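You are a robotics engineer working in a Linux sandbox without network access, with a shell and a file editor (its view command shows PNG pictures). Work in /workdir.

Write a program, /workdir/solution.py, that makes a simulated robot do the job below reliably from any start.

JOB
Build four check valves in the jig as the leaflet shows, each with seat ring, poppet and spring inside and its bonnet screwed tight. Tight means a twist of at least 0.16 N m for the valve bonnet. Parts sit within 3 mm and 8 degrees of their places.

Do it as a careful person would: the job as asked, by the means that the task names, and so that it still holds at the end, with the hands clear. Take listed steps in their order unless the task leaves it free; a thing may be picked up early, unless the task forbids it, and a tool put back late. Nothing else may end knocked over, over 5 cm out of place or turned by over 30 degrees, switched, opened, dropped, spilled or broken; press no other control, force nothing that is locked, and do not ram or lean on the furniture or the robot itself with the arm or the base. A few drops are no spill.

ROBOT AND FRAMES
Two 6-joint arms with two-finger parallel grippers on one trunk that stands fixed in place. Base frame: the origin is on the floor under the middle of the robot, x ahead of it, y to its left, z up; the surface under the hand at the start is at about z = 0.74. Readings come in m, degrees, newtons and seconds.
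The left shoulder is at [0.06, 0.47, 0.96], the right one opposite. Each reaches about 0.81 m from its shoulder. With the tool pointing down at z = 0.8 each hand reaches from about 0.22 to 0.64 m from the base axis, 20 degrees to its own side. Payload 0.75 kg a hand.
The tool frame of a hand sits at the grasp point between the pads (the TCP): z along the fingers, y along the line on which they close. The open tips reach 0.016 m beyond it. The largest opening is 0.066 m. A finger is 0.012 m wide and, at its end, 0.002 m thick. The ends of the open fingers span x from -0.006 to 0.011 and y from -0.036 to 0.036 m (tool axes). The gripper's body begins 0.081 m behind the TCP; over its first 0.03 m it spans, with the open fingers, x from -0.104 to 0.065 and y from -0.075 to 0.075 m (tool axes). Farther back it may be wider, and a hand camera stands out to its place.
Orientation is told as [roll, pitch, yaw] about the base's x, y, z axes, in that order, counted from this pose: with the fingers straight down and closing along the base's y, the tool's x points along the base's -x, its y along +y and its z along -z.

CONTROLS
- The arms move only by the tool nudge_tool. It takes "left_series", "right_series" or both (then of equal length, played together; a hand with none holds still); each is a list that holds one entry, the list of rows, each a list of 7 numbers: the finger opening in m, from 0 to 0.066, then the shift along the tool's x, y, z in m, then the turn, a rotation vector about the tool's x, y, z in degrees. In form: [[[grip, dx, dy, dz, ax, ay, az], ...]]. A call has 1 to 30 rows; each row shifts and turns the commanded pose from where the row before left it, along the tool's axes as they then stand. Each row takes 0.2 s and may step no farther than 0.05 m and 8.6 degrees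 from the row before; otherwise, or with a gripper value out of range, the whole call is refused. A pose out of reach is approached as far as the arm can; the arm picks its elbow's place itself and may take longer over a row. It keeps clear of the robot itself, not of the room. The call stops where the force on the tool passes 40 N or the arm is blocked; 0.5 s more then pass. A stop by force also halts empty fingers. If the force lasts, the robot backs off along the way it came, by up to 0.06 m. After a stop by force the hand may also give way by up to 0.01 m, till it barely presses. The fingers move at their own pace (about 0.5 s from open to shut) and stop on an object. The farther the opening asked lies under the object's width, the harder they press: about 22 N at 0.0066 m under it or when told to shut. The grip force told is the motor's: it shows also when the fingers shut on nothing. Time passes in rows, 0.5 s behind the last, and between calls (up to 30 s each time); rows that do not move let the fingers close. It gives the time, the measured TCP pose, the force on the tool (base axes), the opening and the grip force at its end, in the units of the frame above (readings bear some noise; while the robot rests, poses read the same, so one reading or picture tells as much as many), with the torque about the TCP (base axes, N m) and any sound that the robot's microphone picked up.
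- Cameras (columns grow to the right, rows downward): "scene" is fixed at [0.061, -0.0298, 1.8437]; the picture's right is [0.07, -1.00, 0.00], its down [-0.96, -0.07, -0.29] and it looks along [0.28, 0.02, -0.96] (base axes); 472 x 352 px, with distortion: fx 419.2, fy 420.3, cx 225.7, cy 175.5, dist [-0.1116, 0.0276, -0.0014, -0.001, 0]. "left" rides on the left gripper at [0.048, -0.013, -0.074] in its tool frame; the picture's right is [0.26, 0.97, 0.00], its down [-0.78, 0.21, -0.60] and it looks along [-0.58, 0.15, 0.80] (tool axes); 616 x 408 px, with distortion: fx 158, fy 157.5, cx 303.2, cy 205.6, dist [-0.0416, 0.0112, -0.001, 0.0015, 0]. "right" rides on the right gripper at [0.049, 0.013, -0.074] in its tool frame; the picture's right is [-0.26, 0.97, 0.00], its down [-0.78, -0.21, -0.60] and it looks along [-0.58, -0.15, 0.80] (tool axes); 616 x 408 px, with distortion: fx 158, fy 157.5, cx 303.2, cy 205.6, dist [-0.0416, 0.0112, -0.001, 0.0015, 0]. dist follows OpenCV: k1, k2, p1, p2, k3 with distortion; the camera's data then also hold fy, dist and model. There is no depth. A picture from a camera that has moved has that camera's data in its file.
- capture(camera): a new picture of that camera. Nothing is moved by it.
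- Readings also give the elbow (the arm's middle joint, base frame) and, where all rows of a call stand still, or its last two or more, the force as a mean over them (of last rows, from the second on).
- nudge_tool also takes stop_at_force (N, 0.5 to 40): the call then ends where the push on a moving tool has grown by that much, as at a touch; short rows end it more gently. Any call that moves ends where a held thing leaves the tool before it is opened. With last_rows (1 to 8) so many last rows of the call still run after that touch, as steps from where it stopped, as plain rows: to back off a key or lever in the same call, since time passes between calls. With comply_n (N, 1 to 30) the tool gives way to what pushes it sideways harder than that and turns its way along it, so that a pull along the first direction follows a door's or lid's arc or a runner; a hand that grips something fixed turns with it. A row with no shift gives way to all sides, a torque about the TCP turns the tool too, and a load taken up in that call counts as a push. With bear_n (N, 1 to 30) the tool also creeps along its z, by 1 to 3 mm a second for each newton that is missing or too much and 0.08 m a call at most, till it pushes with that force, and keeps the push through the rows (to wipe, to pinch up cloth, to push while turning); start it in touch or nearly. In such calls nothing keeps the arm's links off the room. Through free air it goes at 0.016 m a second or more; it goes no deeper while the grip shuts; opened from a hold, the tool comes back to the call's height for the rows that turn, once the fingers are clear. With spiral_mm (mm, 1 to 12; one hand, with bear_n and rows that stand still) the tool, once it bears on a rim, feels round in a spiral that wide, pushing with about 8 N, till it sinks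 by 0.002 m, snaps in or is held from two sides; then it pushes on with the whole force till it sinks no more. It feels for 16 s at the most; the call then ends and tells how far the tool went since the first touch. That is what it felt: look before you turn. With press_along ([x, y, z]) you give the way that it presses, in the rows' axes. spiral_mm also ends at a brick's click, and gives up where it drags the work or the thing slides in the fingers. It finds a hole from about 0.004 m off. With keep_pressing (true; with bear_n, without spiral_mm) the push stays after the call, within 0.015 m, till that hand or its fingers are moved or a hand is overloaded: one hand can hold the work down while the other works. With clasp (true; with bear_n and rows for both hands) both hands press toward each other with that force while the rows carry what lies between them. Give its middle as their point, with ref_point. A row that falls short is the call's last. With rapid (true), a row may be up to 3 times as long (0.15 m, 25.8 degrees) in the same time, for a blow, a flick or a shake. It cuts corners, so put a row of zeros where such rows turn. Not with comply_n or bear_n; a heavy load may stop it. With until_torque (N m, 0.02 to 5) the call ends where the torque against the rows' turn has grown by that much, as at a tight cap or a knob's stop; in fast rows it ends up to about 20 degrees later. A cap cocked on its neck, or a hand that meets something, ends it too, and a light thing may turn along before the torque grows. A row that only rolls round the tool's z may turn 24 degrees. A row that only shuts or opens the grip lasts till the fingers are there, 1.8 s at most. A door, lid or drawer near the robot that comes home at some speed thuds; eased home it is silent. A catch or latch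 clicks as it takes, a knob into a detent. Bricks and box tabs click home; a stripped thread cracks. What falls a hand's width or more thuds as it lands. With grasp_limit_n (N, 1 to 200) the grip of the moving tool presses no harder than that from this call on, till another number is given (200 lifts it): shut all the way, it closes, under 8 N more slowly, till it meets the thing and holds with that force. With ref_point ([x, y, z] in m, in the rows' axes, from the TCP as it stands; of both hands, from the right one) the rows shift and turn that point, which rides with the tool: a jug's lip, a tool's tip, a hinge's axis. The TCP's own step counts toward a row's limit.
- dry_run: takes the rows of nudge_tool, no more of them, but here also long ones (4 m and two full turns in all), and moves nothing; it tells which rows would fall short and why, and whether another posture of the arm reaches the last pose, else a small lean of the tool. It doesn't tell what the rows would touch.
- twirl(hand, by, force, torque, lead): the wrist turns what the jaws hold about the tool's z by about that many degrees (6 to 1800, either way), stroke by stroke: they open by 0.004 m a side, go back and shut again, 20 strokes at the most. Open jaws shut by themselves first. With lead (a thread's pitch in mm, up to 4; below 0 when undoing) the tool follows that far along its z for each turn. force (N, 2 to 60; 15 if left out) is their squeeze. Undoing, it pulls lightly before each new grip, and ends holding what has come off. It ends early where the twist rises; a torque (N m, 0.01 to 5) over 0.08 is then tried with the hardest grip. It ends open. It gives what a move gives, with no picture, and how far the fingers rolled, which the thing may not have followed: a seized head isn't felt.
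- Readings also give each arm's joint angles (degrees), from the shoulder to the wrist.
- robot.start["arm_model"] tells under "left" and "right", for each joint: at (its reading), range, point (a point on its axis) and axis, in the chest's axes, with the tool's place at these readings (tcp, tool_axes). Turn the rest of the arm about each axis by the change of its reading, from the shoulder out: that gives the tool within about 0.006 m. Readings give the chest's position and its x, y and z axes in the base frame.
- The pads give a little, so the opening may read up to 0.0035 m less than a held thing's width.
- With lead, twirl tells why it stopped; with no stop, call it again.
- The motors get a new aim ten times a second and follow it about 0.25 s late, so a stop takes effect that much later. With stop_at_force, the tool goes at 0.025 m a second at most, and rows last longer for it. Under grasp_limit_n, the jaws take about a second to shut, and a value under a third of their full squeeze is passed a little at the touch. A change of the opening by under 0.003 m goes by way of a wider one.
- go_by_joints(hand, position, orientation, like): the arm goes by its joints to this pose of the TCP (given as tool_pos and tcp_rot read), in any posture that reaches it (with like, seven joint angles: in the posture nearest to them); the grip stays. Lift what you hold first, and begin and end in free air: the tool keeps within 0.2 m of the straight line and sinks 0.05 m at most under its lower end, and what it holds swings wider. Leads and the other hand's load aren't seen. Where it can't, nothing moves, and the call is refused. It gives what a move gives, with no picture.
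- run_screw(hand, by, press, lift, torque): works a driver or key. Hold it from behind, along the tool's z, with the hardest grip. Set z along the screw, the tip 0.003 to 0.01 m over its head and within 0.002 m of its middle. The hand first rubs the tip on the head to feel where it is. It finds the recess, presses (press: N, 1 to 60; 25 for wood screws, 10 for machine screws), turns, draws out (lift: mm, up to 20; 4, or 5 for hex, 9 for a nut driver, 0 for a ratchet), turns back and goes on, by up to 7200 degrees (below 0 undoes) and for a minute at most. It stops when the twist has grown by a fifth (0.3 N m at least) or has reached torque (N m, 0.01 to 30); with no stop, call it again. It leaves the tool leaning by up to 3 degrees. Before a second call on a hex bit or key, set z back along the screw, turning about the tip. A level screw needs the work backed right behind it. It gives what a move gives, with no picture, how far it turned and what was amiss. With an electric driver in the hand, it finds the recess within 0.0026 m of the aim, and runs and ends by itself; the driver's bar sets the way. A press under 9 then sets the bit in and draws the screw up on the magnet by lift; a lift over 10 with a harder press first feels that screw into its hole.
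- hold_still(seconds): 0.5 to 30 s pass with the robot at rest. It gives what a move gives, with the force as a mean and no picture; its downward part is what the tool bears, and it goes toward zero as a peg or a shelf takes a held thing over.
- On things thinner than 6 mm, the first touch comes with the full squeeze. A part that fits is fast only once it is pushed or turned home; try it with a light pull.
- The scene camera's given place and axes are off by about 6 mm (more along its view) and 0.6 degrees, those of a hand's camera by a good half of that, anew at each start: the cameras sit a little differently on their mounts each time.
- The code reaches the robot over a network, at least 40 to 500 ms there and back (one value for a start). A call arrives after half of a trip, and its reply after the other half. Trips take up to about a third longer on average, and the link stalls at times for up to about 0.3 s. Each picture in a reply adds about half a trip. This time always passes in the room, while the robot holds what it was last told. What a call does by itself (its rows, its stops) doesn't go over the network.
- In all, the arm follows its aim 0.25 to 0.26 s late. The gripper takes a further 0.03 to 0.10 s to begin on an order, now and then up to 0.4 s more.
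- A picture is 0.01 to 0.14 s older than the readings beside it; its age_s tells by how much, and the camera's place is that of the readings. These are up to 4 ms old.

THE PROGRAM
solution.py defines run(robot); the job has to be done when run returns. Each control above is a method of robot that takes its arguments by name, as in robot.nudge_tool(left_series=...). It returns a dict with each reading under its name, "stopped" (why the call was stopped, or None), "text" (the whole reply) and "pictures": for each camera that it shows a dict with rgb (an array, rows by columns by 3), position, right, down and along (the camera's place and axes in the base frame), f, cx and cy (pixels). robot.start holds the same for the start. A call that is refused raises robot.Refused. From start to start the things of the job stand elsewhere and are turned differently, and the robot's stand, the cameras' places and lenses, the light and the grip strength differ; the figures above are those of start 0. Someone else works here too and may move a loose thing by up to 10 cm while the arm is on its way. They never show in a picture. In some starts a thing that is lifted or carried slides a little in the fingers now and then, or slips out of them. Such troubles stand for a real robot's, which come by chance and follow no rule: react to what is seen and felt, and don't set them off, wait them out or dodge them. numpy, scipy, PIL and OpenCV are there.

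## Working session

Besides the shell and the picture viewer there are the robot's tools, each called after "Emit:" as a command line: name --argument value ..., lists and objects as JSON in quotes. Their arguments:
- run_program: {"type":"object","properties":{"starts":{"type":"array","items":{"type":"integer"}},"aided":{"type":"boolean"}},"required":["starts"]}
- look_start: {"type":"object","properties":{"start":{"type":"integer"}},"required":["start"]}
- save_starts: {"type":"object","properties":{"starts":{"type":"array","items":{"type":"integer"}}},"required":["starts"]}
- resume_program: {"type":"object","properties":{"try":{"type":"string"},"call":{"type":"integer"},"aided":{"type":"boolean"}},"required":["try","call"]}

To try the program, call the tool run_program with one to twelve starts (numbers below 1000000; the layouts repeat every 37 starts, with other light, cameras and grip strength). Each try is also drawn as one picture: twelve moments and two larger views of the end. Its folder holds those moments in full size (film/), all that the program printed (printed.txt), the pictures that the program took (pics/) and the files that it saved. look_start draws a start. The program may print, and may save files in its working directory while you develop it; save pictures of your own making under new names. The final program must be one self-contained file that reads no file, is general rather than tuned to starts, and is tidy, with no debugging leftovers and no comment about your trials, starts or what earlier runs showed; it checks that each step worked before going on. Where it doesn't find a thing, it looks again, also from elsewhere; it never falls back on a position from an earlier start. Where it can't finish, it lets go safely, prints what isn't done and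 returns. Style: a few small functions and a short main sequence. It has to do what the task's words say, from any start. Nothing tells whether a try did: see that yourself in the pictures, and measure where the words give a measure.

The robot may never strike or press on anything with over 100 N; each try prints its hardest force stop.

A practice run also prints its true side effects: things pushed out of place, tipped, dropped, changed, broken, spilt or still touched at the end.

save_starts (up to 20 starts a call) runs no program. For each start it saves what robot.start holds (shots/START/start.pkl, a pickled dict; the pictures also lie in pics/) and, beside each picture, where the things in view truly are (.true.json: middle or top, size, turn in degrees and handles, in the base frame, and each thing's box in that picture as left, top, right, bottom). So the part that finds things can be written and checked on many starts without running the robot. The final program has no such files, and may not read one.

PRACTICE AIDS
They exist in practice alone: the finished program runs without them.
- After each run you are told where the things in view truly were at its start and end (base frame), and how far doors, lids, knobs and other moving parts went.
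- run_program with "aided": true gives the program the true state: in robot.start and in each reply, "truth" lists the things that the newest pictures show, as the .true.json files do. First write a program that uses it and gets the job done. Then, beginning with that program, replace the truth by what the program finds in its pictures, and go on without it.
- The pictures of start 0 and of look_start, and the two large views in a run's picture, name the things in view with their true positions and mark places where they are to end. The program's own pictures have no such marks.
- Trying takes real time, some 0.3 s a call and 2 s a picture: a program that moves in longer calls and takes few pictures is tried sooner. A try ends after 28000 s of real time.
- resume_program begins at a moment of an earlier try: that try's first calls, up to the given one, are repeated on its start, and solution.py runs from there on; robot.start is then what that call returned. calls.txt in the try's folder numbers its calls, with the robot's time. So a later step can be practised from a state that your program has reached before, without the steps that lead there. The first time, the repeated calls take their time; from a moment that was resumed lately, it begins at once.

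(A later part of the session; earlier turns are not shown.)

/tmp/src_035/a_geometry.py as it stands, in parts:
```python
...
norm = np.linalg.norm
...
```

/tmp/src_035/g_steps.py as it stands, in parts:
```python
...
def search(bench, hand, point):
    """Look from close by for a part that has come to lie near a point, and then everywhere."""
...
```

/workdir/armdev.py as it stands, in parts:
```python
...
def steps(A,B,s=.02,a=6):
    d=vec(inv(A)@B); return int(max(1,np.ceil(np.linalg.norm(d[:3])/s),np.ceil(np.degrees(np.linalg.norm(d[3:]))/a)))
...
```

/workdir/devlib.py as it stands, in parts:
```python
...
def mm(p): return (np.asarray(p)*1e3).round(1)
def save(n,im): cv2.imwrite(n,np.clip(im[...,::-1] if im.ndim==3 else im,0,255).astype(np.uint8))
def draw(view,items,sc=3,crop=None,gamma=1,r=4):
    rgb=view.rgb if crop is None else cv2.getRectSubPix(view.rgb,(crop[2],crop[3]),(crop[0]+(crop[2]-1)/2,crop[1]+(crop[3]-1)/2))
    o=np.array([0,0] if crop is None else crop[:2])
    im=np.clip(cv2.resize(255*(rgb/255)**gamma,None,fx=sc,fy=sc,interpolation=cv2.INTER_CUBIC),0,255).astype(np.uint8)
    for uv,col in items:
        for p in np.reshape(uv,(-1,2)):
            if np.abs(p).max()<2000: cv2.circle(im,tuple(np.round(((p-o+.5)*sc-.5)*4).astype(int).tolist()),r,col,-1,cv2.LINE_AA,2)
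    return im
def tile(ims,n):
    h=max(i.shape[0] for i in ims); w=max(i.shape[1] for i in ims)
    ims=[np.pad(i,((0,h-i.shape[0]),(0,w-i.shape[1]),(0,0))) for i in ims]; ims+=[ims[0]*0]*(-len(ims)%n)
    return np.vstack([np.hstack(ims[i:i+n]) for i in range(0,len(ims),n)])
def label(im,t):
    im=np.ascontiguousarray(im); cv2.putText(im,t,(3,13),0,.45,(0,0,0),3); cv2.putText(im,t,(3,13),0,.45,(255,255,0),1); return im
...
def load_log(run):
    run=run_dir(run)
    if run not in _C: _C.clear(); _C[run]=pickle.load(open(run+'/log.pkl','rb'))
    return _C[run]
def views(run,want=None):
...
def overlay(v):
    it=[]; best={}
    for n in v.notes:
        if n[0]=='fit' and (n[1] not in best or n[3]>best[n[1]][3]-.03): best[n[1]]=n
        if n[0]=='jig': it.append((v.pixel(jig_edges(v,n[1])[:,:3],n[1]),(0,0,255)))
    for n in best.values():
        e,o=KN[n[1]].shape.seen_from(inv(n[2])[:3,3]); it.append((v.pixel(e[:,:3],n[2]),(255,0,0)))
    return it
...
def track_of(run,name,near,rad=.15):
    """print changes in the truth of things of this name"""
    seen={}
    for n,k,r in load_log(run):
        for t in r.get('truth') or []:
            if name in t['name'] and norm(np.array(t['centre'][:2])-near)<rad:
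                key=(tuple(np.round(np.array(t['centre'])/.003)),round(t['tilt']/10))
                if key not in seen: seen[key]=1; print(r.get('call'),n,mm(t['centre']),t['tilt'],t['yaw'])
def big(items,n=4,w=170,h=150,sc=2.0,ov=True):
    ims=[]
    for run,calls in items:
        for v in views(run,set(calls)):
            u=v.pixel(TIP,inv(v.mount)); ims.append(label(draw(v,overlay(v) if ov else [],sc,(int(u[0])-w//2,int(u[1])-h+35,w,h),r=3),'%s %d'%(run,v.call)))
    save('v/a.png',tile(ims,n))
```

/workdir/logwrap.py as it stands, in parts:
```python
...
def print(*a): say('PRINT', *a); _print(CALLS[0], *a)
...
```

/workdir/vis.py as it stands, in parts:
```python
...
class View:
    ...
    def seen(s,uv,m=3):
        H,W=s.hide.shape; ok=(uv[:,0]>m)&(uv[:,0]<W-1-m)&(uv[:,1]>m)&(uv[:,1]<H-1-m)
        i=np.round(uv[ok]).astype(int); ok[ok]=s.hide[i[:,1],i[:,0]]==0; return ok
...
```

```bash
cd /workdir && cat > t84.py <<'E'
from devlib import *
import re,collections
def P(l): return np.array([[float(x) for x in w.split(',')] for w in l.split()[2:] if w.count(',')==2])
rows=collections.defaultdict(list); steps=[]; sk=[]; ci=collections.defaultdict(list)
for run in sorted(glob.glob('runs/%03d_*'%int(sys.argv[1]))):
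    ins=False
    for l in open(run+'/log.txt'):
        w=l.split()
        if len(w)<2: continue
        if w[1]=='pick': kind=w[2]; ins=False; hd=float(re.search(r', (-?\d+)\)',l).group(1)); lean=float(re.search(r'\((-?\d+),',l).group(1))
        if w[1]=='insert': ins=True; k=0; hd=float(w[3])
        if w[1]=='closed': ci[kind].append([float(x) for x in re.search(r'\[(.*?)\]',l).group(1).split()])
        a=np.radians(hd) if w[1] in('centre','sink') else 0; Rm=np.array([[np.cos(a),np.sin(a),0],[-np.sin(a),np.cos(a),0],[0,0,1]])
        if w[1]=='centre':
            c=P(l)@Rm.T
            if not ins or k==0:
                for p,q in zip(c,c[1:]): steps.append((*(-.8*p[:2]),np.clip(p[2],0,3),lean,*(q-p)))
        if w[1]=='sink':
            s=P(l)@Rm.T
            if not ins:
                for p,q in zip(s,s[1:]): sk.append((lean,*(q-p)))
        if w[1]=='FELT':
            if k==0: rows[kind].append((len(c)-1,*c[-1],'True' in l))
            k+=1
np.set_printoptions(precision=2)
for k,r in rows.items(): r=np.array(r); print(k,len(r),'steps,out,side,up,ok mean',r.mean(0),'sd',r.std(0))
S=np.array(steps); A=np.c_[S[:,:3],np.ones(len(S))]
for j,n in enumerate(('out','side','up')):
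    x=np.linalg.lstsq(A,S[:,4+j],rcond=None)[0]; print(n,x,'resid',(S[:,4+j]-A@x).std().round(2))
for j in (0,1):
    for lo,hi in ((0,.2),(.2,.4),(.4,.7),(.7,1),(1,1.5),(1.5,3)):
        m=(np.abs(S[:,j])>=lo)&(np.abs(S[:,j])<hi); r=S[m,4+j]*np.sign(S[m,j]); print('  axis',j,lo,hi,m.sum(),r.mean().round(2),r.std().round(2))
sk=np.array(sk); print('sink',len(sk),sk[:,1:].mean(0),sk[:,1:].std(0))
for k,r in ci.items(): print('closed in',k,len(r),np.mean(r,0),np.std(r,0))
E
python t84.py 35; grep -h "settle" runs/027_start1[3-9]/log.txt | cut -c1-100 | shuf -n 12 --random-source=t84.py; sed -n '/def steer/,/def wiggle/p' /tmp/src_027/c_hand.py
```

```text
body 51 steps,out,side,up,ok mean [ 5.1  -0.03  0.04 -1.46  0.86] sd [2.36 0.57 0.34 2.76 0.34]
seat 124 steps,out,side,up,ok mean [5.07 0.24 0.   0.27 0.04] sd [2.61 0.66 0.34 4.26 0.2 ]
poppet 16 steps,out,side,up,ok mean [ 4.56  0.11 -0.09 -1.24  0.75] sd [2.57 0.68 0.38 3.43 0.43]
spring 12 steps,out,side,up,ok mean [ 4.42 -0.01  0.09 -1.97  0.67] sd [2.36 0.32 0.21 1.48 0.47]
bonnet 26 steps,out,side,up,ok mean [ 4.73  0.17  0.01 -0.02  0.31] sd [2.49 0.52 0.34 3.57 0.46]
out [ 0.93 -0.    0.07 -0.05] resid 0.91
side [-0.02  0.98 -0.    0.06] resid 0.67
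up [-0.18 -0.03 -0.75 -0.34] resid 1.65
  axis 0 0 0.2 352 0.08 0.87
  axis 0 0.2 0.4 413 0.25 0.87
  axis 0 0.4 0.7 537 0.43 0.88
  axis 0 0.7 1 397 0.71 0.92
  axis 0 1 1.5 342 1.15 0.96
  axis 0 1.5 3 178 1.72 1.15
  axis 1 0 0.2 632 0.11 0.62
  axis 1 0.2 0.4 572 0.34 0.56
  axis 1 0.4 0.7 549 0.59 0.62
  axis 1 0.7 1 254 0.94 0.64
  axis 1 1 1.5 154 1.31 0.85
  axis 1 1.5 3 56 1.32 1.3
sink 571 [-0.03  0.   -1.84] [0.63 0.46 1.55]
closed in bonnet 28 [-0.47  0.23 -0.41] [0.65 0.57 0.43]
closed in seat 135 [-0.3  -0.05 -0.41] [0.66 0.72 0.63]
closed in body 60 [-0.26  0.11 -0.43] [0.61 0.69 0.52]
closed in poppet 22 [-0.31  0.13 -0.38] [0.8  0.58 0.5 ]
closed in spring 16 [-0.46 -0.03 -0.51] [0.68 0.54 0.61]
956      settle True 7 [-0.4  0.1 -0.8]
360      settle False 8 [ 1.1 -2.6  8.6]
585      settle False 8 [ 1.4  2.3 -2.5]
448      settle False 8 [2.2 1.1 6.7]
405      settle False 8 [ 1.4 -2.9  9.9]
547      settle False 8 [1.4 0.3 2.7]
369      settle False 8 [ 1.9 -2.7  9. ]
565      settle False 8 [ 1.8 -0.1  2.4]
611      settle True 8 [-0.1 -0.1 -0.2]
423      settle False 8 [ 1.  -2.9  9.5]
511      settle False 8 [1.9 0.4 2.6]
549      settle False 8 [ 1.  -2.9  9. ]
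    def steer(self, way, learn=0.5, rests=0, boldness=1, sinking=False, **options):
        """Go through these joint angles, and learn from what is missed at the end."""
        joints, sliding, aims = self.joints, 0, []
        for wanted in way:
            joints, sliding = wanted, np.clip(sliding + (wanted - joints) / JOINT_SLACK, -1, 1)
            sliding[1] = 1 if sinking else sliding[1]
            aims.append(self.aim_for(joints, boldness * sliding))
        self.send(between(self.aim, aims[0], 0.048, 8.4, 4) + aims[1:], rests, **options)
        if np.abs(joints - self.joints).max() > np.radians(12):
            self.aim, self.adrift = self.read_pose(), True
            raise Mishap(f"the {self.side} arm did not get where it was sent")
        self.trim = np.clip(self.trim + learn * np.clip(joints - self.joints, -0.02, 0.02), -0.03, 0.03)

    def move(self, *goals, pace=0.02, **options):
        """Go straight from goal to goal."""
        if not all(self.reaches(goal, 0) for goal in goals):
            raise Mishap(f"the way is out of the {self.side} arm's reach")
        poses = [pose for a, b in zip((self.pose, *goals), goals) for pose in between(a, b, pace, 6)]
        self.steer([self.joints_for(pose) for pose in poses], **options)

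    def settle(self, goal, level=0.7 * MM, height=1.5 * MM, tries=8):
        """Move until the fingertips are that near to where the goal puts them."""
        for attempt in range(tries):
            self.move(goal, learn=0.3, boldness=1 - 0.03 * attempt)
            miss = at(self.pose, TIP) - at(goal, TIP)
            if norm(miss[:2]) < level and abs(miss[2]) < height:
                return True
        return False

    def wiggle(self, radius):
```

```bash
cd /workdir && cat > t85.py <<'E'
from devlib import *
import re,collections
rows=[]
for run in sorted(glob.glob('runs/%03d_*'%int(sys.argv[1]))):
    L=load_log(run); truth={}; rd={}; last=None
    for n,k,r in L:
        if r.get('truth'): last=r['truth']
        if 'call' in r: truth[r['call']]=last
    for l in open(run+'/log.txt'):
        w=l.split()
        if len(w)<2: continue
        if w[1]=='pick': kind=w[2]; lean=float(re.search(r'\((-?\d+),',l).group(1)); left='left' in l
        if w[1]=='insert': k=0; hd=np.radians(float(w[3])); Rm=np.array([[np.cos(hd),np.sin(hd),0],[-np.sin(hd),np.cos(hd),0],[0,0,1]])
        if w[1]=='centre': c=np.array([[float(x) for x in u.split(',')] for u in l.split()[2:] if u.count(',')==2])
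        if w[1]=='FELT' and kind=='seat':
            m=np.array(re.search(r'\[(.*?)\]',l).group(1).split(),float); tips=float(re.search(r'tips (\S+)',l).group(1)); T=truth[int(w[0])]
            err=np.array(re.search(r'error \[(.*?)\]',l).group(1).split(),float)
            R=[t for t in T if 'ring' in t['name'] and t['centre'][2]>.78]
            if len(R)!=1: continue
            R=R[0]; B=min([t for t in T if 'body' in t['name']],key=lambda t:norm(np.subtract(t['centre'],R['centre'])[:2]))
            d=Rm@((np.array(R['centre'])-B['centre'])*1e3)
            rows.append((int(run.split('start')[1]),left,k,lean,*(Rm@m),tips,d[0],d[1],d[2]+16,R['tilt'],B['tilt'],*(Rm@(c[-1]-err))[:2])); k+=1
R=np.array(rows); pickle.dump(R,open('t85.pkl','wb'))
ins=(np.hypot(R[:,8],R[:,9])<1.9)&(R[:,10]<38.6)
print(len(R),'inside',ins.sum(),'first tries',(R[:,2]==0).sum(),ins[R[:,2]==0].sum())
corner=R[:,7]-3.5*np.sin(np.radians(R[:,3]))
def h(name,v,edges):
    print(name); print('   bins',edges); print('   in  ',np.histogram(v[ins],edges)[0]); print('   out ',np.histogram(v[~ins],edges)[0])
h('foot',R[:,6],[30,35,36,37,38,38.5,39,39.5,40,41,42,60])
h('corner',corner,[30,39,40,41,41.5,42,42.5,43,44,45,60])
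h('miss',np.hypot(R[:,4],R[:,5]),[0,.5,1,1.5,2,2.5,3,4,20])
h('aimed out',R[:,13],[-5,-2,-1.5,-1,-.5,0,.5,1,1.5,2,5])
h('true foot',R[:,10],np.arange(32.5,44))
for s,lf in sorted(set(map(tuple,R[:,:2]))):
    m=(R[:,0]==s)&(R[:,1]==lf); print('%d%s %d/%d'%(s,'RL'[int(lf)],ins[m].sum(),m.sum()),end='; ')
E
python t85.py 35
```

```text
889 inside 409 first tries 124 85
foot
   bins [30, 35, 36, 37, 38, 38.5, 39, 39.5, 40, 41, 42, 60]
   in   [  1   8  28 127  77  72  68  22   6   0   0]
   out  [  0   1   6  19  10  24  56  61 132  86  85]
corner
   bins [30, 39, 40, 41, 41.5, 42, 42.5, 43, 44, 45, 60]
   in   [  0   0   8  60 135 149  46   8   1   2]
   out  [  0   0   3  21  43  42  51 105  75 140]
miss
   bins [0, 0.5, 1, 1.5, 2, 2.5, 3, 4, 20]
   in   [18 55 90 92 72 44 25 13]
   out  [  4  10  27  56  46  76 120 141]
aimed out
   bins [-5, -2, -1.5, -1, -0.5, 0, 0.5, 1, 1.5, 2, 5]
   in   [ 2  4 16 28 91 99 66 57 29 17]
   out  [ 7  3  5 14 50 67 91 98 59 84]
true foot
   bins [32.5 33.5 34.5 35.5 36.5 37.5 38.5 39.5 40.5 41.5 42.5 43.5]
   in   [  0   7  26  84 152 140   0   0   0   0   0]
   out  [  0   2   7  22  53  54  91 174   5   6   8]
13R 18/52; 13L 1/1; 14R 72/104; 14L 1/2; 16R 3/7; 17R 30/48; 17L 2/48; 18R 12/72; 19R 60/126; 20R 15/24; 20L 4/7; 21R 56/99; 21L 11/28; 22R 41/58; 22L 3/18; 23R 28/78; 24R 38/63; 24L 14/54; 
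```

```bash
cd /workdir && cat > t86.py <<'E'
from devlib import *
import re,collections
S=collections.defaultdict(list)
for run in sorted(glob.glob('runs/%03d_*'%int(sys.argv[1]))):
    for l in open(run+'/log.txt'):
        w=l.split()
        if len(w)<2: continue
        if w[1]=='pick': kind=w[2]; lean=re.search(r'\((-?\d+),',l).group(1); side='L' if 'left' in l else 'R'
        if w[1]=='insert':
            cur=['%s/%s%s%s'%(run.split('start')[1],w[0],side,lean)]; S[kind].append(cur); hd=np.radians(float(w[3])); Rm=np.array([[np.cos(hd),np.sin(hd),0],[-np.sin(hd),np.cos(hd),0],[0,0,1]]); wig=''
        if w[1]=='wiggled': wig='w'
        if w[1]=='FELT':
            m=Rm@np.array(re.search(r'\[(.*?)\]',l).group(1).split(),float); cur.append('%s%.1f,%.1f,%.1f%s'%(wig,*m,'+' if 'True' in l else '')); wig=''
for k,r in S.items():
    if k in sys.argv[2:]:
        clean=[c for c in r if len(c)==2 and c[1].endswith('+')]; print(k,len(r),'clean',len(clean),'wiggled',sum(c[1][0]=='w' for c in clean))
        if clean: print('    clean z',np.percentile([float(c[1].split(',')[2][:-1]) for c in clean],[0,25,50,75,100]))
        for c in r:
            if c not in clean: print('  ',' '.join(c[:6]),'...(%d)'%(len(c)-1) if len(c)>6 else '')
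E
python t86.py 35 body poppet spring bonnet
```

```text
body 53 clean 44 wiggled 23
    clean z [-1.6    0.1    1.05   1.525  2.9  ]
   13/235R10 w5.3,-0.7,6.4 w6.2,0.3,5.9 w8.0,-1.2,3.3 7.2,-0.8,3.5 w8.8,-1.0,2.8 ...(8)
   13/400R10 w6.5,-2.1,8.8 w7.8,-2.7,9.3 w0.5,-0.4,-2.7+ 
   14/128L15 w1.1,1.7,7.8 w9.4,0.7,9.1 w4.4,2.8,9.5 w7.9,1.0,8.9 w4.3,1.3,9.0 ...(8)
   14/332R15 
   15/147L20 w4.0,0.1,10.4 w-0.1,-0.4,0.9+ 
   17/201L15 w8.6,1.0,9.4 w7.6,0.7,9.6 w8.5,1.3,9.7 w8.1,1.8,9.5 w7.1,-0.4,9.3 ...(8)
   20/430L10 
   23/322L30 w4.8,2.3,10.4 w4.1,0.4,10.6 w5.3,2.7,10.6 w5.2,2.8,10.8 w1.2,-1.7,0.5+ 
   24/177R15 w0.6,-0.3,12.3 w1.4,-0.4,20.4 
poppet 16 clean 12 wiggled 0
    clean z [30.4  32.6  33.15 33.7  34.8 ]
   13/2030R20 2.4,-0.1,37.7 5.2,-0.5,40.7 -0.0,-1.2,32.2+ 
   13/2129L10 3.4,0.2,40.6 1.7,-0.5,30.4+ 
   19/3139R20 1.4,0.2,39.3 4.8,-0.7,44.8 2.6,-0.8,44.1 1.7,-0.4,44.0 -1.7,-0.4,42.3 ...(8)
   19/3284R20 3.6,0.7,49.0 3.0,0.3,48.6 2.3,0.7,49.0 1.2,0.7,35.7 3.6,0.7,47.4 ...(8)
spring 12 clean 8 wiggled 0
    clean z [33.3  34.7  34.85 35.55 37.7 ]
   13/2218R20 2.6,0.6,39.9 2.2,0.1,48.9 0.6,0.6,52.6 3.7,0.2,47.2 2.9,-0.6,35.9+ 
   13/2310R10 1.5,-0.4,39.5 3.8,-0.1,48.2 3.3,0.4,53.1 3.5,0.4,35.7+ 
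   22/2027L10 3.4,0.3,50.3 4.2,-0.7,53.0 3.8,-0.1,49.3 1.6,0.0,36.7+ 
   24/2971R20 2.4,-0.5,48.4 3.9,-0.8,47.2 4.5,-0.8,47.6 4.3,-0.7,46.8 4.3,-0.9,47.9 ...(6)
bonnet 26 clean 8 wiggled 0
    clean z [32.9   33.3   34.2   35.075 35.6  ]
   13/2550L40 0.8,0.4,37.1 1.3,0.6,37.1 1.2,0.5,41.1 0.4,-0.0,37.4 0.6,1.1,37.1 ...(8)
   13/2699L40 2.3,1.4,40.5 0.9,0.4,45.6 1.2,0.6,38.8 1.5,-0.1,39.9 1.2,0.5,47.0 ...(8)
   13/2849L40 0.7,0.2,36.7 0.8,1.0,36.7+ 
   22/2128L50 0.8,0.5,40.1 0.9,0.9,40.3 0.7,2.2,40.7 0.2,0.6,42.9 0.4,1.3,47.3 ...(8)
   22/2277L40 0.9,0.2,39.0 -0.9,1.1,36.8 3.6,1.0,38.4 4.8,1.7,47.1 0.2,0.9,38.9 ...(8)
   22/2471L15 -0.2,1.1,36.9 5.1,0.8,40.0 3.1,-0.0,40.0 4.0,0.8,40.1 1.1,0.8,38.9 ...(7)
   22/2712L15 6.8,-1.7,44.2 
   22/2799L15 2.1,-0.1,41.2 3.7,0.4,41.0 2.5,-0.1,41.4 3.8,0.6,40.9 2.8,-0.4,40.9 ...(8)
   22/2947L15 3.2,0.4,41.2 3.2,0.1,41.8 5.2,0.4,41.3 3.5,1.0,41.0 4.5,0.7,40.8 ...(8)
   22/3094L15 4.4,0.3,41.6 4.5,1.3,40.8 2.5,0.3,40.7 2.8,-0.0,41.1 4.5,-0.2,40.5 ...(8)
   22/3243L15 2.3,0.6,39.8 3.5,-0.0,40.0 4.9,0.3,40.0 3.7,0.5,45.0 2.1,0.5,41.1 ...(8)
   22/3391L15 1.2,0.1,38.8 2.8,-0.1,38.5 4.4,0.3,38.3 3.2,0.2,38.3 2.9,-0.6,37.9 ...(8)
   22/3544L15 0.6,-0.4,37.7 5.7,0.8,41.6 2.9,0.4,37.5 1.7,-0.3,37.7 4.2,0.6,38.0 ...(8)
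   22/3694L15 1.4,-0.0,37.5 4.1,0.8,38.0 3.9,0.9,37.9 4.4,1.8,38.0 5.7,-0.1,38.0 ...(8)
   22/3845L15 1.7,0.3,37.6 1.8,1.1,37.4 3.0,0.6,37.8 2.8,0.1,37.8 2.3,1.2,37.7 ...(8)
   22/4001L15 2.0,-0.4,37.8 3.5,0.8,37.8 4.0,0.3,37.7 2.3,0.8,37.6 4.4,1.0,37.8 ...(8)
   22/4153L15 0.8,0.1,37.3 2.6,-0.2,37.5 4.2,1.1,37.8 5.9,1.6,38.2 4.6,1.2,38.0 ...(8)
   24/3314L40 1.0,-0.6,40.6 1.4,1.0,48.3 -0.9,1.2,34.6+ 
```

```bash
cd /workdir && show(){ awk -v a=$2 -v b=$3 '$1>=a && $1<=b' runs/035_start$1/log.txt | cut -c1-${4:-190}; echo ----; }; show 20 996 1010; show 18 724 740; show 16 340 368 | grep -v "centre\|sink\|load \["; grep -n "trying" runs/035_start20/log.txt | head -4 | cut -c1-200
```

```text
996    load [ 0.  -0.2 -2.2] change [-0.1  0.  -0.1] [-0.1  0.3 -0. ] 0.76 w 19.6 T[-3.   1.9] z[38. 47.] tilt 2 yaw -110.0
996    target [0.5 0.5] 0.46 jig 0.87 off [1.5 0.3 1.4] AT [ 1.6  0.5 39.2]
996    FELT seat ring [ 1.6  0.5 39.2] False error [ 0.1  0.1 -0.2] tips 42.8 [-10.  -10.1   7.2]
996 PRINT trying again: the seat ring does not go in
998    load [ 0.  -0.2 -2.4] change [-0.1 -0.   0.2] [-0.   0.4 -0. ] 0.72 w 19.6 T[-3.   2.8] z[66. 75.] tilt 2 yaw -110.0
998  set_down [ 266.9 -252.9  743.3] lean 11 heading 26
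1002    load [ 0.2 -0.2 -2.5] change [-0.2 -0.   0.1] [-0.1  0.4  0. ] 0.72 w 19.6 T[0.1 0.2] z[47. 55.] tilt 1 yaw -125.0
1009    ! nudge_tool stopped in row 1 (right hand): the force on the tool passed its limit at 40 N (the readings are from after the stop); the commanded pose is now the measured one []
1009 PRINT trying again: stopped in row 1 (right hand): the force on the tool passed its limit at 40 N (the readings are from after the stop); the commanded pose is now the measured one
----
724    load [ 0.7 -0.1 -1.3] change [-0.1  0.1 -0. ] [-0.2 -0.  -0. ] 0.64 w 19.0 T[-0.5 -3.3] z[36. 45.] tilt 3 yaw -36.0
724    target [-0.3 -0.1] 0.34 jig 0.99 off [ 0.8 -0.2  0.9] AT [ 0.4  0.9 37.7]
724    FELT seat ring [ 0.4  0.9 37.7] False error [ 0.1  0.1 -0.2] tips 42.4 [-5.3 -5.2  6.7]
724 PRINT trying again: the seat ring does not go in
726    load [ 0.5 -0.2 -1.1] change [ 0.2 -0.  -0.1] [0.2 0.4 0. ] 0.63 w 19.0 T[-0.6 -3.8] z[67. 76.] tilt 3 yaw -36.0
726  set_down [ 259.8 -326.9  745. ] lean 15 heading -5
731    load [ 0.6 -0.1 -0.6] change [ 0.   0.  -0.6] [-0.1  0.4 -0. ] 0.67 w 19.0 T[-3.7 -1. ] z[47. 55.] tilt 0 yaw -80.0
739    ! nudge_tool stopped in row 1 (right hand): the force on the tool passed its limit at 51 N (the readings are from after the stop); the commanded pose is now the measured one []
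739 PRINT trying again: stopped in row 1 (right hand): the force on the tool passed its limit at 51 N (the readings are from after the stop); the commanded pose is now the measured one
----
341    target [0.6 0.2] 0.68 jig 0.88 off [1.  0.4 0.3] AT [ 0.2 -0.2 37.7]
341    FELT seat ring [ 0.2 -0.2 37.7] False error [ 0.1  0.1 -0.2] tips 42.4 [-14.3 -14.    5.3]
343    target [ 0.4 -0.1] 0.59 jig 0.91 off [1.  0.5 0.4] AT [-0.4 -0.1 50.8]
358    target [0.8 0.8] 0.64 jig 0.91 off [1.  0.4 0.4] AT [ 1.8  2.4 40.1]
358    FELT seat ring [ 1.8  2.4 40.1] False error [ 0.1  0.1 -0.2] tips 44.5 [-15.4 -15.1   7.1]
360    target [0.2 0.1] 0.73 jig 0.88 off [1.  0.5 0.3] AT [ 0.  -0.9 41.4]
366    target [0.4 0.2] 0.72 jig 0.89 off [1.  0.6 0.4] AT [ 0.7  1.  39.1]
366    FELT seat ring [ 0.7  1.  39.1] False error [ 0.1  0.1 -0.2] tips 43.5 [-1.6 -0.2  5.1]
366 PRINT trying again: the way is out of the right arm's reach
368  set_down [301.1 -77.7 746.6] lean 10 heading 50
368 PRINT trying again: the way is out of the right arm's reach
----
5:89 PRINT trying again: the spring is no longer where it was
9:133 PRINT trying again: the spring is no longer where it was
13:177 PRINT trying again: the spring is no longer where it was
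17:249 PRINT trying again: the spring is no longer where it was
```

```bash
cd /workdir && grep -v "centre\|sink\|load \[\|target\|placed" runs/035_start15/log.txt | cut -c1-260 | head -24;  grep -v "centre\|sink\|load \[\|target\|placed" runs/035_start15/log.txt | cut -c1-200 | tail -12
```

```text
32 STEP survey t=61
58 survey [('sea', 461, -26), ('sea', 540, -216), ('sea', 402, -136), ('sea', 372, -415), ('pop', 444, -401), ('bon', 579, 269), ('pop', 731, -339), ('bod', 418, 199), ('pop', 746, -377), ('bod', 384, 70), ('bon', 482, 34), ('spr', 486, -123), ('bon', 468, 113
58 STEP clear_behind_jig t=114
58 STEP fit body 2 t=114
58  pick body left (30, -25) [384.   69.8 742. ] yaw 50.0 tilt 0.0 0.96
63    loose [385.3  69.7 739.5] yaw 47.4 tilt 0.0 0.67 T[-1.3  3.3] z[-12.  28.] tilt 0 yaw 48.0
65    loose [385.1  69.4 739.7] yaw 48.2 tilt 0.0 0.72 T[-1.1  3.6] z[-12.  28.] tilt 0 yaw 48.0
70    loose [384.9  69.5 739.7] yaw 47.5 tilt 0.0 0.70 T[-0.9  3.5] z[-12.  28.] tilt 0 yaw 48.0
74    closed in [ 0.2  1.5 -0.9]
75    shut 28.5 [385.   70.  759.8]
76    gripped 28.5 33.2 [-0.2  0.  -1. ]
76  insert 2 -45
87      wiggled (0.004,) [576.2  17.1 772.9] [ 2.6 -2.7  3.7]
88    FELT body [-0.5 -0.4  1.3] True error [ 0. -0. -0.] tips 21.1 [ 2.6 -2.7  3.7]
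91    CONFIRM body 2 [ 0.1 -0.4  0.2] yaw -0.4 tilt 0.0 0.60 T[-0.7  4.3] z[ 0. 40.] tilt 0 yaw 30.0
91 STEP fit body 1 t=172
91  pick body left (50, -25) [764.5 297.3 742. ] yaw 10.0 tilt 0.0 0.93
94 PRINT trying again: the body is no longer where it was
104 searched [0, 0, 0, 0, 0] [('bon', 423, 369, 0.88, np.True_), ('bod', 765, 295, 0.93, np.True_)]
104  pick body left (50, 25) [494.  298.2 742. ] yaw 0.0 tilt 0.0 0.94
107    loose [492.7 297.  743. ] yaw 51.3 tilt 0.0 0.70 T[-1.7  3. ] z[-8. 32.] tilt 0 yaw 112.0
109    loose [492.8 297.5 742.8] yaw 51.3 tilt 0.0 0.64 T[-1.8  2.5] z[-8. 32.] tilt 0 yaw 112.0
113    loose [492.5 297.2 742.8] yaw 109.5 tilt 0.0 0.54 T[-1.5  2.8] z[-8. 32.] tilt 0 yaw 112.0
116    closed in [-0.   0.  -0.3]
289 searched [1, 0, 0, 0, 0] [('bon', 424, 372, 0.94, np.True_), ('spr', 636, -284, 0.92, np.True_)]
298    CONFIRM body 0 False 0.28 T[-0.9 68.3] z[ 0. 40.] tilt 0 yaw 29.0
382 survey [('sea', 542, -218), ('sea', 372, -415), ('sea', 402, -137), ('sea', 460, -28), ('pop', 746, -378), ('pop', 732, -340), ('bon', 582, 269), ('pop', 444, -401), ('spr', 486, -122), ('pop', 44
466 survey [('sea', 461, -25), ('sea', 542, -218), ('sea', 373, -414), ('sea', 402, -137), ('pop', 445, -400), ('pop', 746, -378), ('bon', 579, 268), ('pop', 447, -157), ('pop', 732, -340), ('spr', 48
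550 survey [('sea', 542, -218), ('sea', 402, -137), ('sea', 373, -414), ('sea', 461, -25), ('pop', 746, -378), ('pop', 732, -340), ('pop', 445, -400), ('bon', 582, 268), ('pop', 447, -157), ('spr', 43
634 survey [('sea', 540, -218), ('sea', 462, -25), ('sea', 402, -137), ('sea', 372, -415), ('pop', 746, -378), ('pop', 444, -400), ('bon', 580, 266), ('pop', 447, -157), ('pop', 732, -340), ('spr', 48
718 survey [('sea', 461, -26), ('sea', 373, -414), ('sea', 540, -218), ('sea', 402, -137), ('pop', 444, -401), ('pop', 746, -378), ('bon', 582, 268), ('pop', 732, -340), ('spr', 435, -63), ('bon', 482
802 survey [('sea', 461, -26), ('sea', 373, -414), ('sea', 540, -218), ('sea', 402, -137), ('pop', 746, -378), ('pop', 731, -339), ('pop', 444, -401), ('pop', 447, -157), ('bon', 580, 267), ('spr', 48
802 PRINT stopped: no body is to be found within reach
802 PRINT not done: valve 1 from the right lacks body, seat ring, poppet, spring, bonnet, tightening; valve 2 from the right lacks seat ring, poppet, spring, bonnet, tightening; valve 3 from the right
802 STEP park t=1629
808 END real 2162 s
```

```bash
cd /workdir && grep -n "pick body left (50, -25)\|pick body.*76[0-9]\.[0-9] " runs/035_start15/log.txt | cut -c1-120; python - <<'E'
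from devlib import *
import re
cs=[int(l.split()[0]) for l in open('runs/035_start15/log.txt') if 'no longer where' in l]; print(cs)
ims=[]
for run,cs in (('35:15',cs),('35:20',[89,133]),('35:21',[91,104])):
  for v in views(run,set(cs)):
    ims.append(label(draw(v,overlay(v),1,r=2),'%s %d %s'%(run,v.call,[round(n[-1],2) for n in v.notes if n[0]=='fit'])))
save('v/a.png',tile(ims,2))
E
grep -B2 "no longer where" runs/035_start20/log.txt | cut -c1-150 | head -8; grep -B2 "no longer where" runs/035_start21/log.txt | cut -c1-150 | head -8
```

```text
31:91  pick body left (50, -25) [764.5 297.3 742. ] yaw 10.0 tilt 0.0 0.93
98:191  pick body left (50, 0) [764.6 295.4 742. ] yaw 40.0 tilt 0.0 0.93
[94, 194]
86 STEP clear_behind_jig t=186
86  pick spring right (5, 75) [ 501.9 -113.6  749.6] yaw -15.0 tilt 90.0 0.76
89 PRINT trying again: the spring is no longer where it was
--
130 searched [0, 0, 0, 0, 0] [('spr', 523, -110, 0.73, np.False_), ('sea', 412, 57, 0.72, np.True_)]
130  pick spring right (15, 80) [ 513.2 -108.4  749.6] yaw -10.0 tilt 90.0 0.73
133 PRINT trying again: the spring is no longer where it was
--
86 STEP clear_behind_jig t=198
86  pick poppet left (-5, 50) [356.3 556.2 753.3] yaw -130.0 tilt 106.0 0.74
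91 PRINT trying again: the poppet is no longer where it was
101 searched [0, 0, 0, 0, 0] [('spr', 440, -372, 0.86, np.True_), ('pop', 365, 568, 0.77, np.False_)]
101  pick poppet left (-35, -40) [356.5 557.8 753.3] yaw -130.0 tilt 106.0 0.77
104 PRINT trying again: the poppet is no longer where it was
--
171 searched [0, 0, 0, 0, 0] [('spr', 590, -139, 0.86, np.True_), ('pop', 375, 514, 0.77, np.False_)]
```

View /workdir/v/a.png

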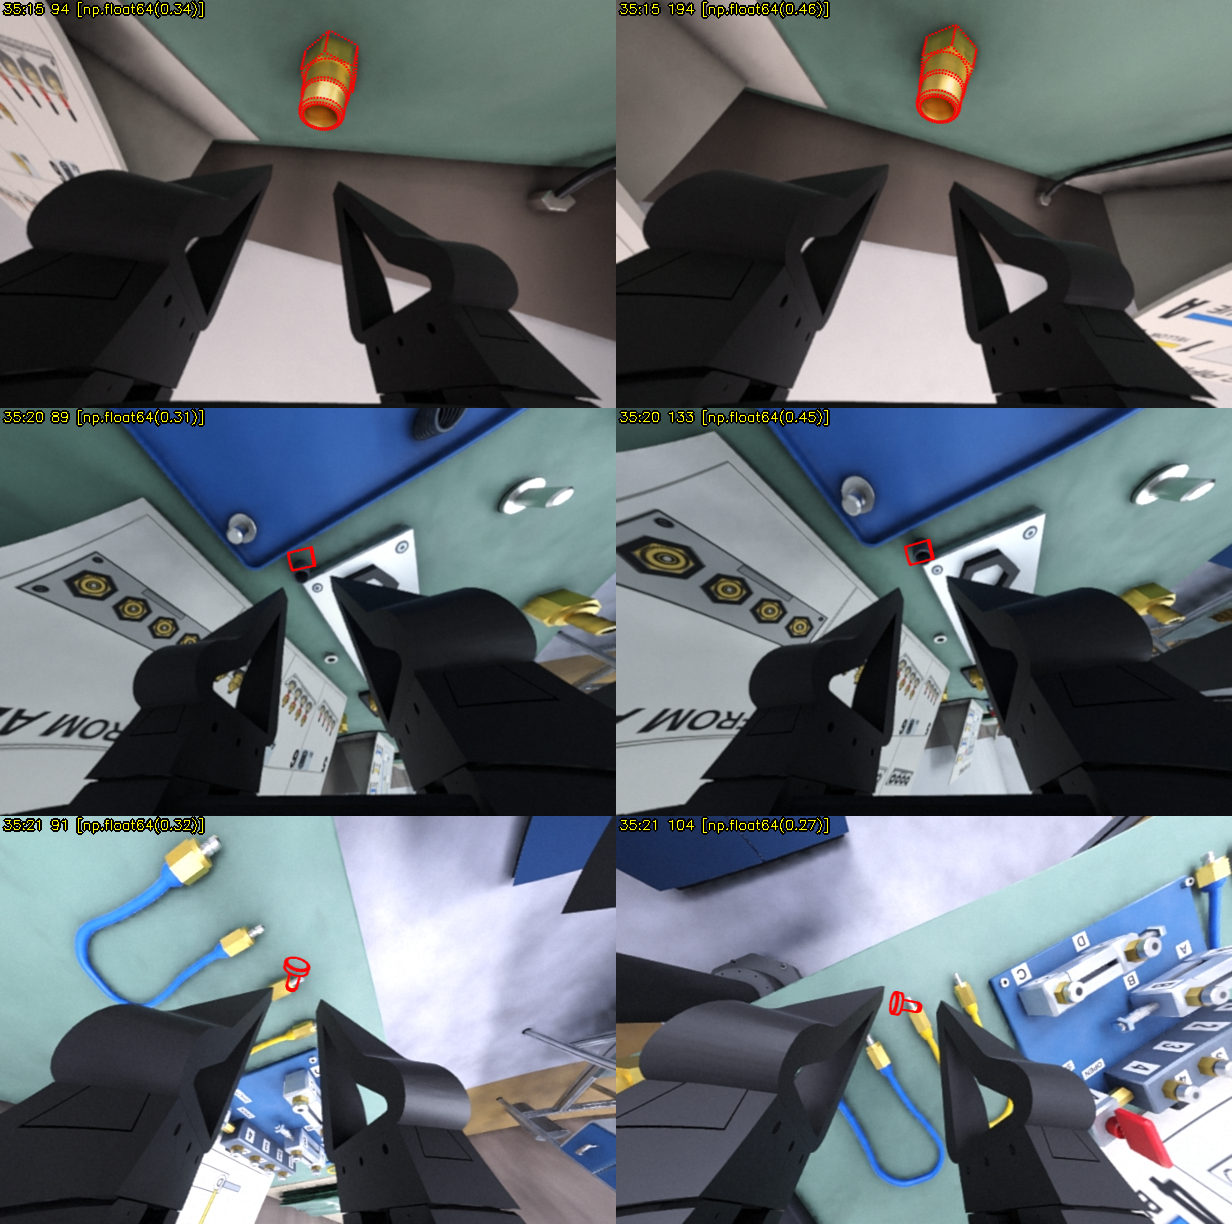

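```bash
cd /workdir && show(){ awk -v a=$2 -v b=$3 '$1>=a && $1<=b' runs/035_start$1/log.txt | cut -c1-${4:-170}; echo ----; }; show 23 58 165 | grep -v "centre\|sink\|survey"; python - <<'E'
from devlib import *
track_of('35:23','bonnet',(.55,0),.16)
print('hose'); L=load_log('35:19'); seen={}
for n,k,r in L:
    for t in r.get('truth') or []:
        if 'plug' in t['name'] or 'hose' in t['name']:
            key=(t['name'],tuple(np.round(np.array(t['centre'][:2])/.02)))
            if key not in seen and len(seen)<14: seen[key]=1; print(r.get('call'),t['name'],mm(t['centre']-np.array([.5245,-.06,0])),t.get('size'))
print('force')
for n,k,r in load_log('35:18'):
    if 731<r.get('call',0)<740 and n=='nudge_tool': print(r['call'],np.round(k['right_series'][0][-1][1:4],4),r['right_tool_pos'],r['right_force'])
E
```

```text
58 STEP clear_behind_jig t=129
58  pick bonnet left (40, -30) [654.   77.4 742. ] yaw 40.0 tilt 0.0 0.97
64    loose [656.3  80.3 739.6] yaw 40.9 tilt 0.0 0.58 
66    loose [656.6  79.6 738.9] yaw 40.7 tilt 0.0 0.65 
71    loose [656.1  79.6 738.9] yaw 40.7 tilt 0.0 0.63 
73    closed in [ 0.3 -0.4  0.3]
74    shut 38.1 [656.6  78.5 750.4]
74 PRINT trying again: the bonnet was not gripped well
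150    ! nudge_tool stopped in row 13 (left hand): the held thing left the tool; the commanded pose is now the measured one []
150 PRINT trying again: stopped in row 13 (left hand): the held thing left the tool; the commanded pose is now the measured one
151    ! nudge_tool None ['heard: thud']
----
hose
966 blue air hose [-42.5 456.  744. ] None
969 blue hose plug [-133.5  428.   748. ] [0.014, 0.016, 0.046]
987 yellow hose plug [-145.5  587.   748. ] [0.014, 0.016, 0.046]
994 blue hose plug [-133.5  482.   748. ] [0.014, 0.016, 0.046]
1132 blue air hose [ -6.5 195.  753. ] None
2607 yellow hose plug [-145.5  533.   748. ] [0.014, 0.016, 0.046]
2618 blue hose plug [-60.5 329.  757. ] [0.014, 0.016, 0.046]
3094 yellow air hose [-53.5 560.  744. ] None
force
732 [0.0034 0.001  0.0147] [0.2658, -0.3301, 0.7779] [-0.1, 1.7, 5.0]
733 [0.001  0.0003 0.0039] [0.2661, -0.3304, 0.7729] [1.3, 0.9, 4.6]
734 [0.0011 0.0002 0.0038] [0.2662, -0.3305, 0.7694] [1.4, 1.6, 4.5]
735 [0.0011 0.0001 0.0038] [0.2657, -0.3306, 0.7651] [0.0, 0.7, 4.1]
736 [0.0012 0.0001 0.0038] [0.2662, -0.3309, 0.7622] [-1.5, -1.5, 13.2]
737 [0.0012 0.     0.0038] [0.2681, -0.3299, 0.7615] [-6.5, -4.1, 21.0]
738 [ 0.0013 -0.      0.0038] [0.2687, -0.3299, 0.7588] [-7.4, -6.7, 23.2]
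739 [ 0.0012 -0.0001  0.0034] [0.2688, -0.3295, 0.7588] [-2.0, -3.2, 1.9]
```

```bash
cd /workdir && python - <<'E'
from devlib import *
for n,k,r in load_log('35:23'):
    if (73<r.get('call',0)<80 or 144<r.get('call',0)<153) and 'left_tool_pos' in r: print(r['call'],n,list(k)[:1],[x[0] for x in (k.get('left_series') or [[[None]]])[0]][-1],r['left_tool_pos'],r['left_gripper_width'])
print()
for n,k,r in load_log('35:19'):
    if (955<r.get('call',0)<1040) and n!='capture' and 'left_series' in k and r['left_tool_pos'][2]<.9: print(r['call'],k['left_series'][0][-1][0],r['left_tool_pos'],r['left_gripper_width'],end=' | ')
E
show(){ awk -v a=$2 -v b=$3 '$1>=a && $1<=b' runs/035_start$1/log.txt | cut -c1-${4:-150}; echo ----; }; echo; show 19 930 1036 | grep -v "centre\|survey"; show 23 74 151 300
```

```text
74 nudge_tool ['left_series'] 0.0 [0.6504, 0.0784, 0.7672] 0.0381
75 nudge_tool ['left_series'] 0.048100000000000004 [0.65, 0.0793, 0.7655] 0.048
76 nudge_tool ['left_series'] 0.048100000000000004 [0.6523, 0.0777, 0.8016] 0.048
77 nudge_tool ['left_series'] 0 [0.6507, 0.0789, 0.8991] 0.0138
78 nudge_tool ['left_series'] 0 [0.6505, 0.0776, 0.8928] 0.0138
145 nudge_tool ['right_series'] None [0.3326, 0.3541, 0.9883] 0.0134
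146 nudge_tool ['left_series'] 0 [0.3353, 0.3547, 0.9864] 0.0134
147 nudge_tool ['left_series'] 0 [0.3352, 0.354, 0.9875] 0.0134
148 nudge_tool ['left_series'] 0 [0.3508, 0.287, 0.9564] 0.0134
150 nudge_tool ['left_series'] 0 [0.3516, 0.0507, 0.9464] 0.0
151 nudge_tool ['left_series'] 0 [0.3516, 0.0543, 1.0027] 0.0
152 go_by_joints ['hand'] None [0.3516, 0.054, 1.0032] 0.0

1013 0.030804544125959545 [0.4009, 0.3553, 0.833] 0.031 | 1014 0.030804544125959545 [0.4012, 0.3557, 0.8122] 0.031 | 1016 0.030804544125959545 [0.4017, 0.3527, 0.7867] 0.031 | 1018 0.030804544125959545 [0.4023, 0.3526, 0.7683] 0.031 | 1019 0.030804544125959545 [0.4033, 0.3515, 0.7658] 0.0311 | 1020 0.030804544125959545 [0.4041, 0.3509, 0.7641] 0.0311 | 1021 0.030804544125959545 [0.4045, 0.3513, 0.7639] 0.0311 | 1022 0.030804544125959545 [0.4044, 0.3517, 0.7635] 0.0311 | 1023 0.030804544125959545 [0.4044, 0.3518, 0.7633] 0.0313 | 1024 0.030804544125959545 [0.4041, 0.352, 0.7632] 0.0313 | 1025 0.030804544125959545 [0.4043, 0.3523, 0.7629] 0.0315 | 1026 0.030804544125959545 [0.4041, 0.3523, 0.7625] 0.0317 | 1028 0.030804544125959545 [0.4038, 0.3521, 0.7618] 0.0317 | 1029 0.030804544125959545 [0.402, 0.35, 0.7562] 0.0326 | 1030 0.0 [0.4021, 0.35, 0.7562] 0.032 | 1032 0.0 [0.4264, 0.1796, 0.8218] 0.032 | 1033 0.0 [0.4521, -0.0132, 0.8181] 0.032 | 1034 0.0 [0.4403, -0.0529, 0.8208] 0.0 | 1035 0.0 [0.4374, -0.0477, 0.859] 0.0 | 1037 0 [0.4406, -0.048, 0.8941] 0.0 | 1038 0 [0.4408, -0.0499, 0.8949] 0.0 | 
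930    load [-0.5 -0.2 -0.2] change [ 0.  -0.1 -0.1] [ 0.2 -0.3 -0. ] 0.66 w 19.1 T[-0.3  1.2] z[37. 46.] tilt 2 yaw 66.0
930    target [-0.3 -0. ] 0.28 jig 0.91 off [0.8 0.9 1.1] AT [ 2.6  2.2 39.1]
930    FELT seat ring [ 2.6  2.2 39.1] False error [-1.6 -1.4  2.1] tips 44.4 [-9.7 -9.   9.1]
932    load [-0.7 -0.1 -0.3] change [-0.   0.1  0.1] [ 0.   0.2 -0. ] 0.80 w 19.1 T[-0.6  1.2] z[45. 54.] tilt 2 yaw 66.0
932    target [0.1 0. ] 0.53 jig 0.91 off [1.2 0.5 1.1] AT [ 1.6  1.2 46.9]
939    ! nudge_tool stopped in row 1 (right hand): the held thing left the tool; the commanded pose is now the measured one []
939 PRINT trying again: stopped in row 1 (right hand): the held thing left the tool; the commanded pose is now the measured one
1010 searched [0, 0, 0, 0, 0] [('spr', 396, -394, 0.93, np.True_), ('sea', 395, 373, 0.72, np.False_)]
1010  pick seat ring left (-35, -90) [395.3 376.5 752.4] yaw -90.0 tilt 90.0 0.72
1015    loose [395.6 376.4 751.6] yaw 90.4 tilt 91.7 0.55 T[ 128.3 -399.8] z[12. 37.] tilt 90 yaw 118.0
1017    loose [396.  376.3 751.2] yaw 90.6 tilt 93.7 0.51 T[ 128.  -399.7] z[12. 37.] tilt 90 yaw 118.0
1027    loose [396.4 373.4 750.1] yaw 90.0 tilt 95.9 0.68 T[ 127.7 -396.8] z[12. 37.] tilt 90 yaw 118.0
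1029      sink 0.0,0.0,-0.1 fz 28
1029    closed in [-0.5  0.2 -0.4]
1030    shut 32.0 [395.7 367.9 745.1]
1031    load [ 2.8 -0.5 -3.5] change [-0.  -0.6 -0.5] [ 0.9  0.8 -0. ] 0.32 w 32.0 T[ 128.9 -397.3] z[12. 37.] tilt 90 yaw 118.0
1031    gripped 32.0 26.2 [ 2.8 -0.5 -3.5]
1031  set_down [ 425.  -144.   745.7] lean 45 heading -70
1034    ! nudge_tool stopped in row 9 (left hand): the held thing left the tool; the commanded pose is now the measured one []
1034 PRINT trying again: stopped in row 9 (left hand): the held thing left the tool; the commanded pose is now the measured one
----
74    shut 38.1 [656.6  78.5 750.4]
74 PRINT trying again: the bonnet was not gripped well
150    ! nudge_tool stopped in row 13 (left hand): the held thing left the tool; the commanded pose is now the measured one []
150 PRINT trying again: stopped in row 13 (left hand): the held thing left the tool; the commanded pose is now the measured one
151    ! nudge_tool None ['heard: thud']
----
```

```bash
cd /workdir && show(){ awk -v a=$2 -v b=$3 '$1>=a && $1<=b' runs/035_start$1/log.txt | cut -c1-${4:-170}; echo ----; }; show 13 2533 2572 | grep -v "centre\|survey"; grep "pick bonnet" runs/035_start{13,22,24}/log.txt | cut -c1-100 | head -14; python -c "
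from devlib import *
big([('35:13',[2554,2556,2567,2568,2569,2566]),('35:22',range(2128,2150))],n=4,w=170,h=170,sc=2.2,ov=False)"
```

```text
2535    loose [339.4 370.3 737.9] yaw 49.1 tilt 0.0 0.74 
2537    loose [339.7 369.9 737.9] yaw 108.9 tilt 0.0 0.79 
2541    loose [339.8 369.7 738.2] yaw 108.8 tilt 0.0 0.74 
2548      sink 0.0,0.0,1.8 -0.0,0.1,1.6 -0.4,0.4,0.1 fz 6
2548    closed in [-0.8 -0.1 -0.2]
2549    shut 33.9 [339.8 369.5 749.6]
2550    load [-0.7 -0.  -0.2] change [-0.6  0.2  0. ] [-0.6  0.1 -0.4] 0.67 w 33.9 
2550    gripped 33.9 22.6 [-0.7 -0.  -0.2]
2550  insert 0 -70
2555    load [-0.7  0.   0.3] change [-0.1  0.1 -0.4] [ 0.1 -0.6 -0.1] 0.80 w 33.9 
2555    target [-0.4 -0.1] 0.57 jig 0.75 off [-0.8 -0.5  0.8] AT [-1.1  0.6 54.1]
2557    load [-0.8  0.   0.4] change [-0.1  0.1 -0. ] [-0.  -0.2 -0.1] 0.79 w 33.9 
2557    target [-0.3 -0.2] 0.56 jig 0.80 off [-0.8 -0.2  0.9] AT [-0.1 -1.7 52. ]
2569      sink 0.0,0.0,8.0 -0.3,-0.5,6.7 -0.3,-0.3,2.4 0.2,-0.9,2.5 0.6,-1.0,2.4 fz 7
2570    load [-0.8  0.   0.4] change [-0. -0. -0.] [-0.1  0.1 -0.1] 0.77 w 33.9 
2570    target [ 0.1 -0.3] 0.47 jig 0.83 off [-1.1  0.2  1.1] AT [ 0.6 -0.6 37.1]
2570    FELT bonnet [ 0.6 -0.6 37.1] False error [ 0. -0. -0.] tips 48.9 [ 2.9 -2.9  6.8]
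2572    load [-0.8  0.   0.4] change [0. 0. 0.] [ 0.  -0.1  0.1] 0.76 w 33.9 
2572    target [-0.2 -0. ] 0.52 jig 0.88 off [-1.  -0.1  1.1] AT [-1.   0.3 48.5]
----
runs/035_start13/log.txt:121  pick bonnet right (25, 20) [543.3 -16.2 742. ] yaw 50.0 tilt 0.0 0.96
runs/035_start13/log.txt:2443  pick bonnet left (15, -70) [337.5  86.5 742. ] yaw 20.0 tilt 0.0 0.95
runs/035_start13/log.txt:2473  pick bonnet right (10, 60) [374.7  32.2 742. ] yaw 30.0 tilt 0.0 0.96
runs/035_start13/log.txt:2502  pick bonnet left (10, -30) [350.5 271.5 742. ] yaw 0.0 tilt 0.0 0.95
runs/035_start13/log.txt:2532  pick bonnet left (40, -100) [340.5 367.9 742. ] yaw 50.0 tilt 0.0 0.9
runs/035_start13/log.txt:2686  pick bonnet left (40, -100) [339.6 368.5 742. ] yaw 109.4 tilt 0.0 1.
runs/035_start13/log.txt:2836  pick bonnet left (40, -100) [337.1 368.7 742. ] yaw 48.6 tilt 0.0 1.0
runs/035_start22/log.txt:2086  pick bonnet left (25, -10) [693.6 323.7 742. ] yaw 20.0 tilt 0.0 0.95
runs/035_start22/log.txt:2114  pick bonnet left (50, 40) [384.3 254.9 742. ] yaw 10.0 tilt 0.0 0.96
runs/035_start22/log.txt:2262  pick bonnet left (40, -55) [408.8 412.4 742. ] yaw 40.0 tilt 0.0 0.88
runs/035_start22/log.txt:2422  pick bonnet left (50, -70) [406.2 421.6 742. ] yaw 84.7 tilt 0.0 1.00
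runs/035_start22/log.txt:2458  pick bonnet left (15, -40) [409.6 318.5 742. ] yaw 50.0 tilt 0.0 0.96
runs/035_start22/log.txt:2699  pick bonnet left (15, -20) [383.1 259.3 742. ] yaw 10.0 tilt 0.0 0.97
runs/035_start22/log.txt:2783  pick bonnet left (15, -80) [396.1 256.2 742. ] yaw 10.0 tilt 0.0 0.97
```

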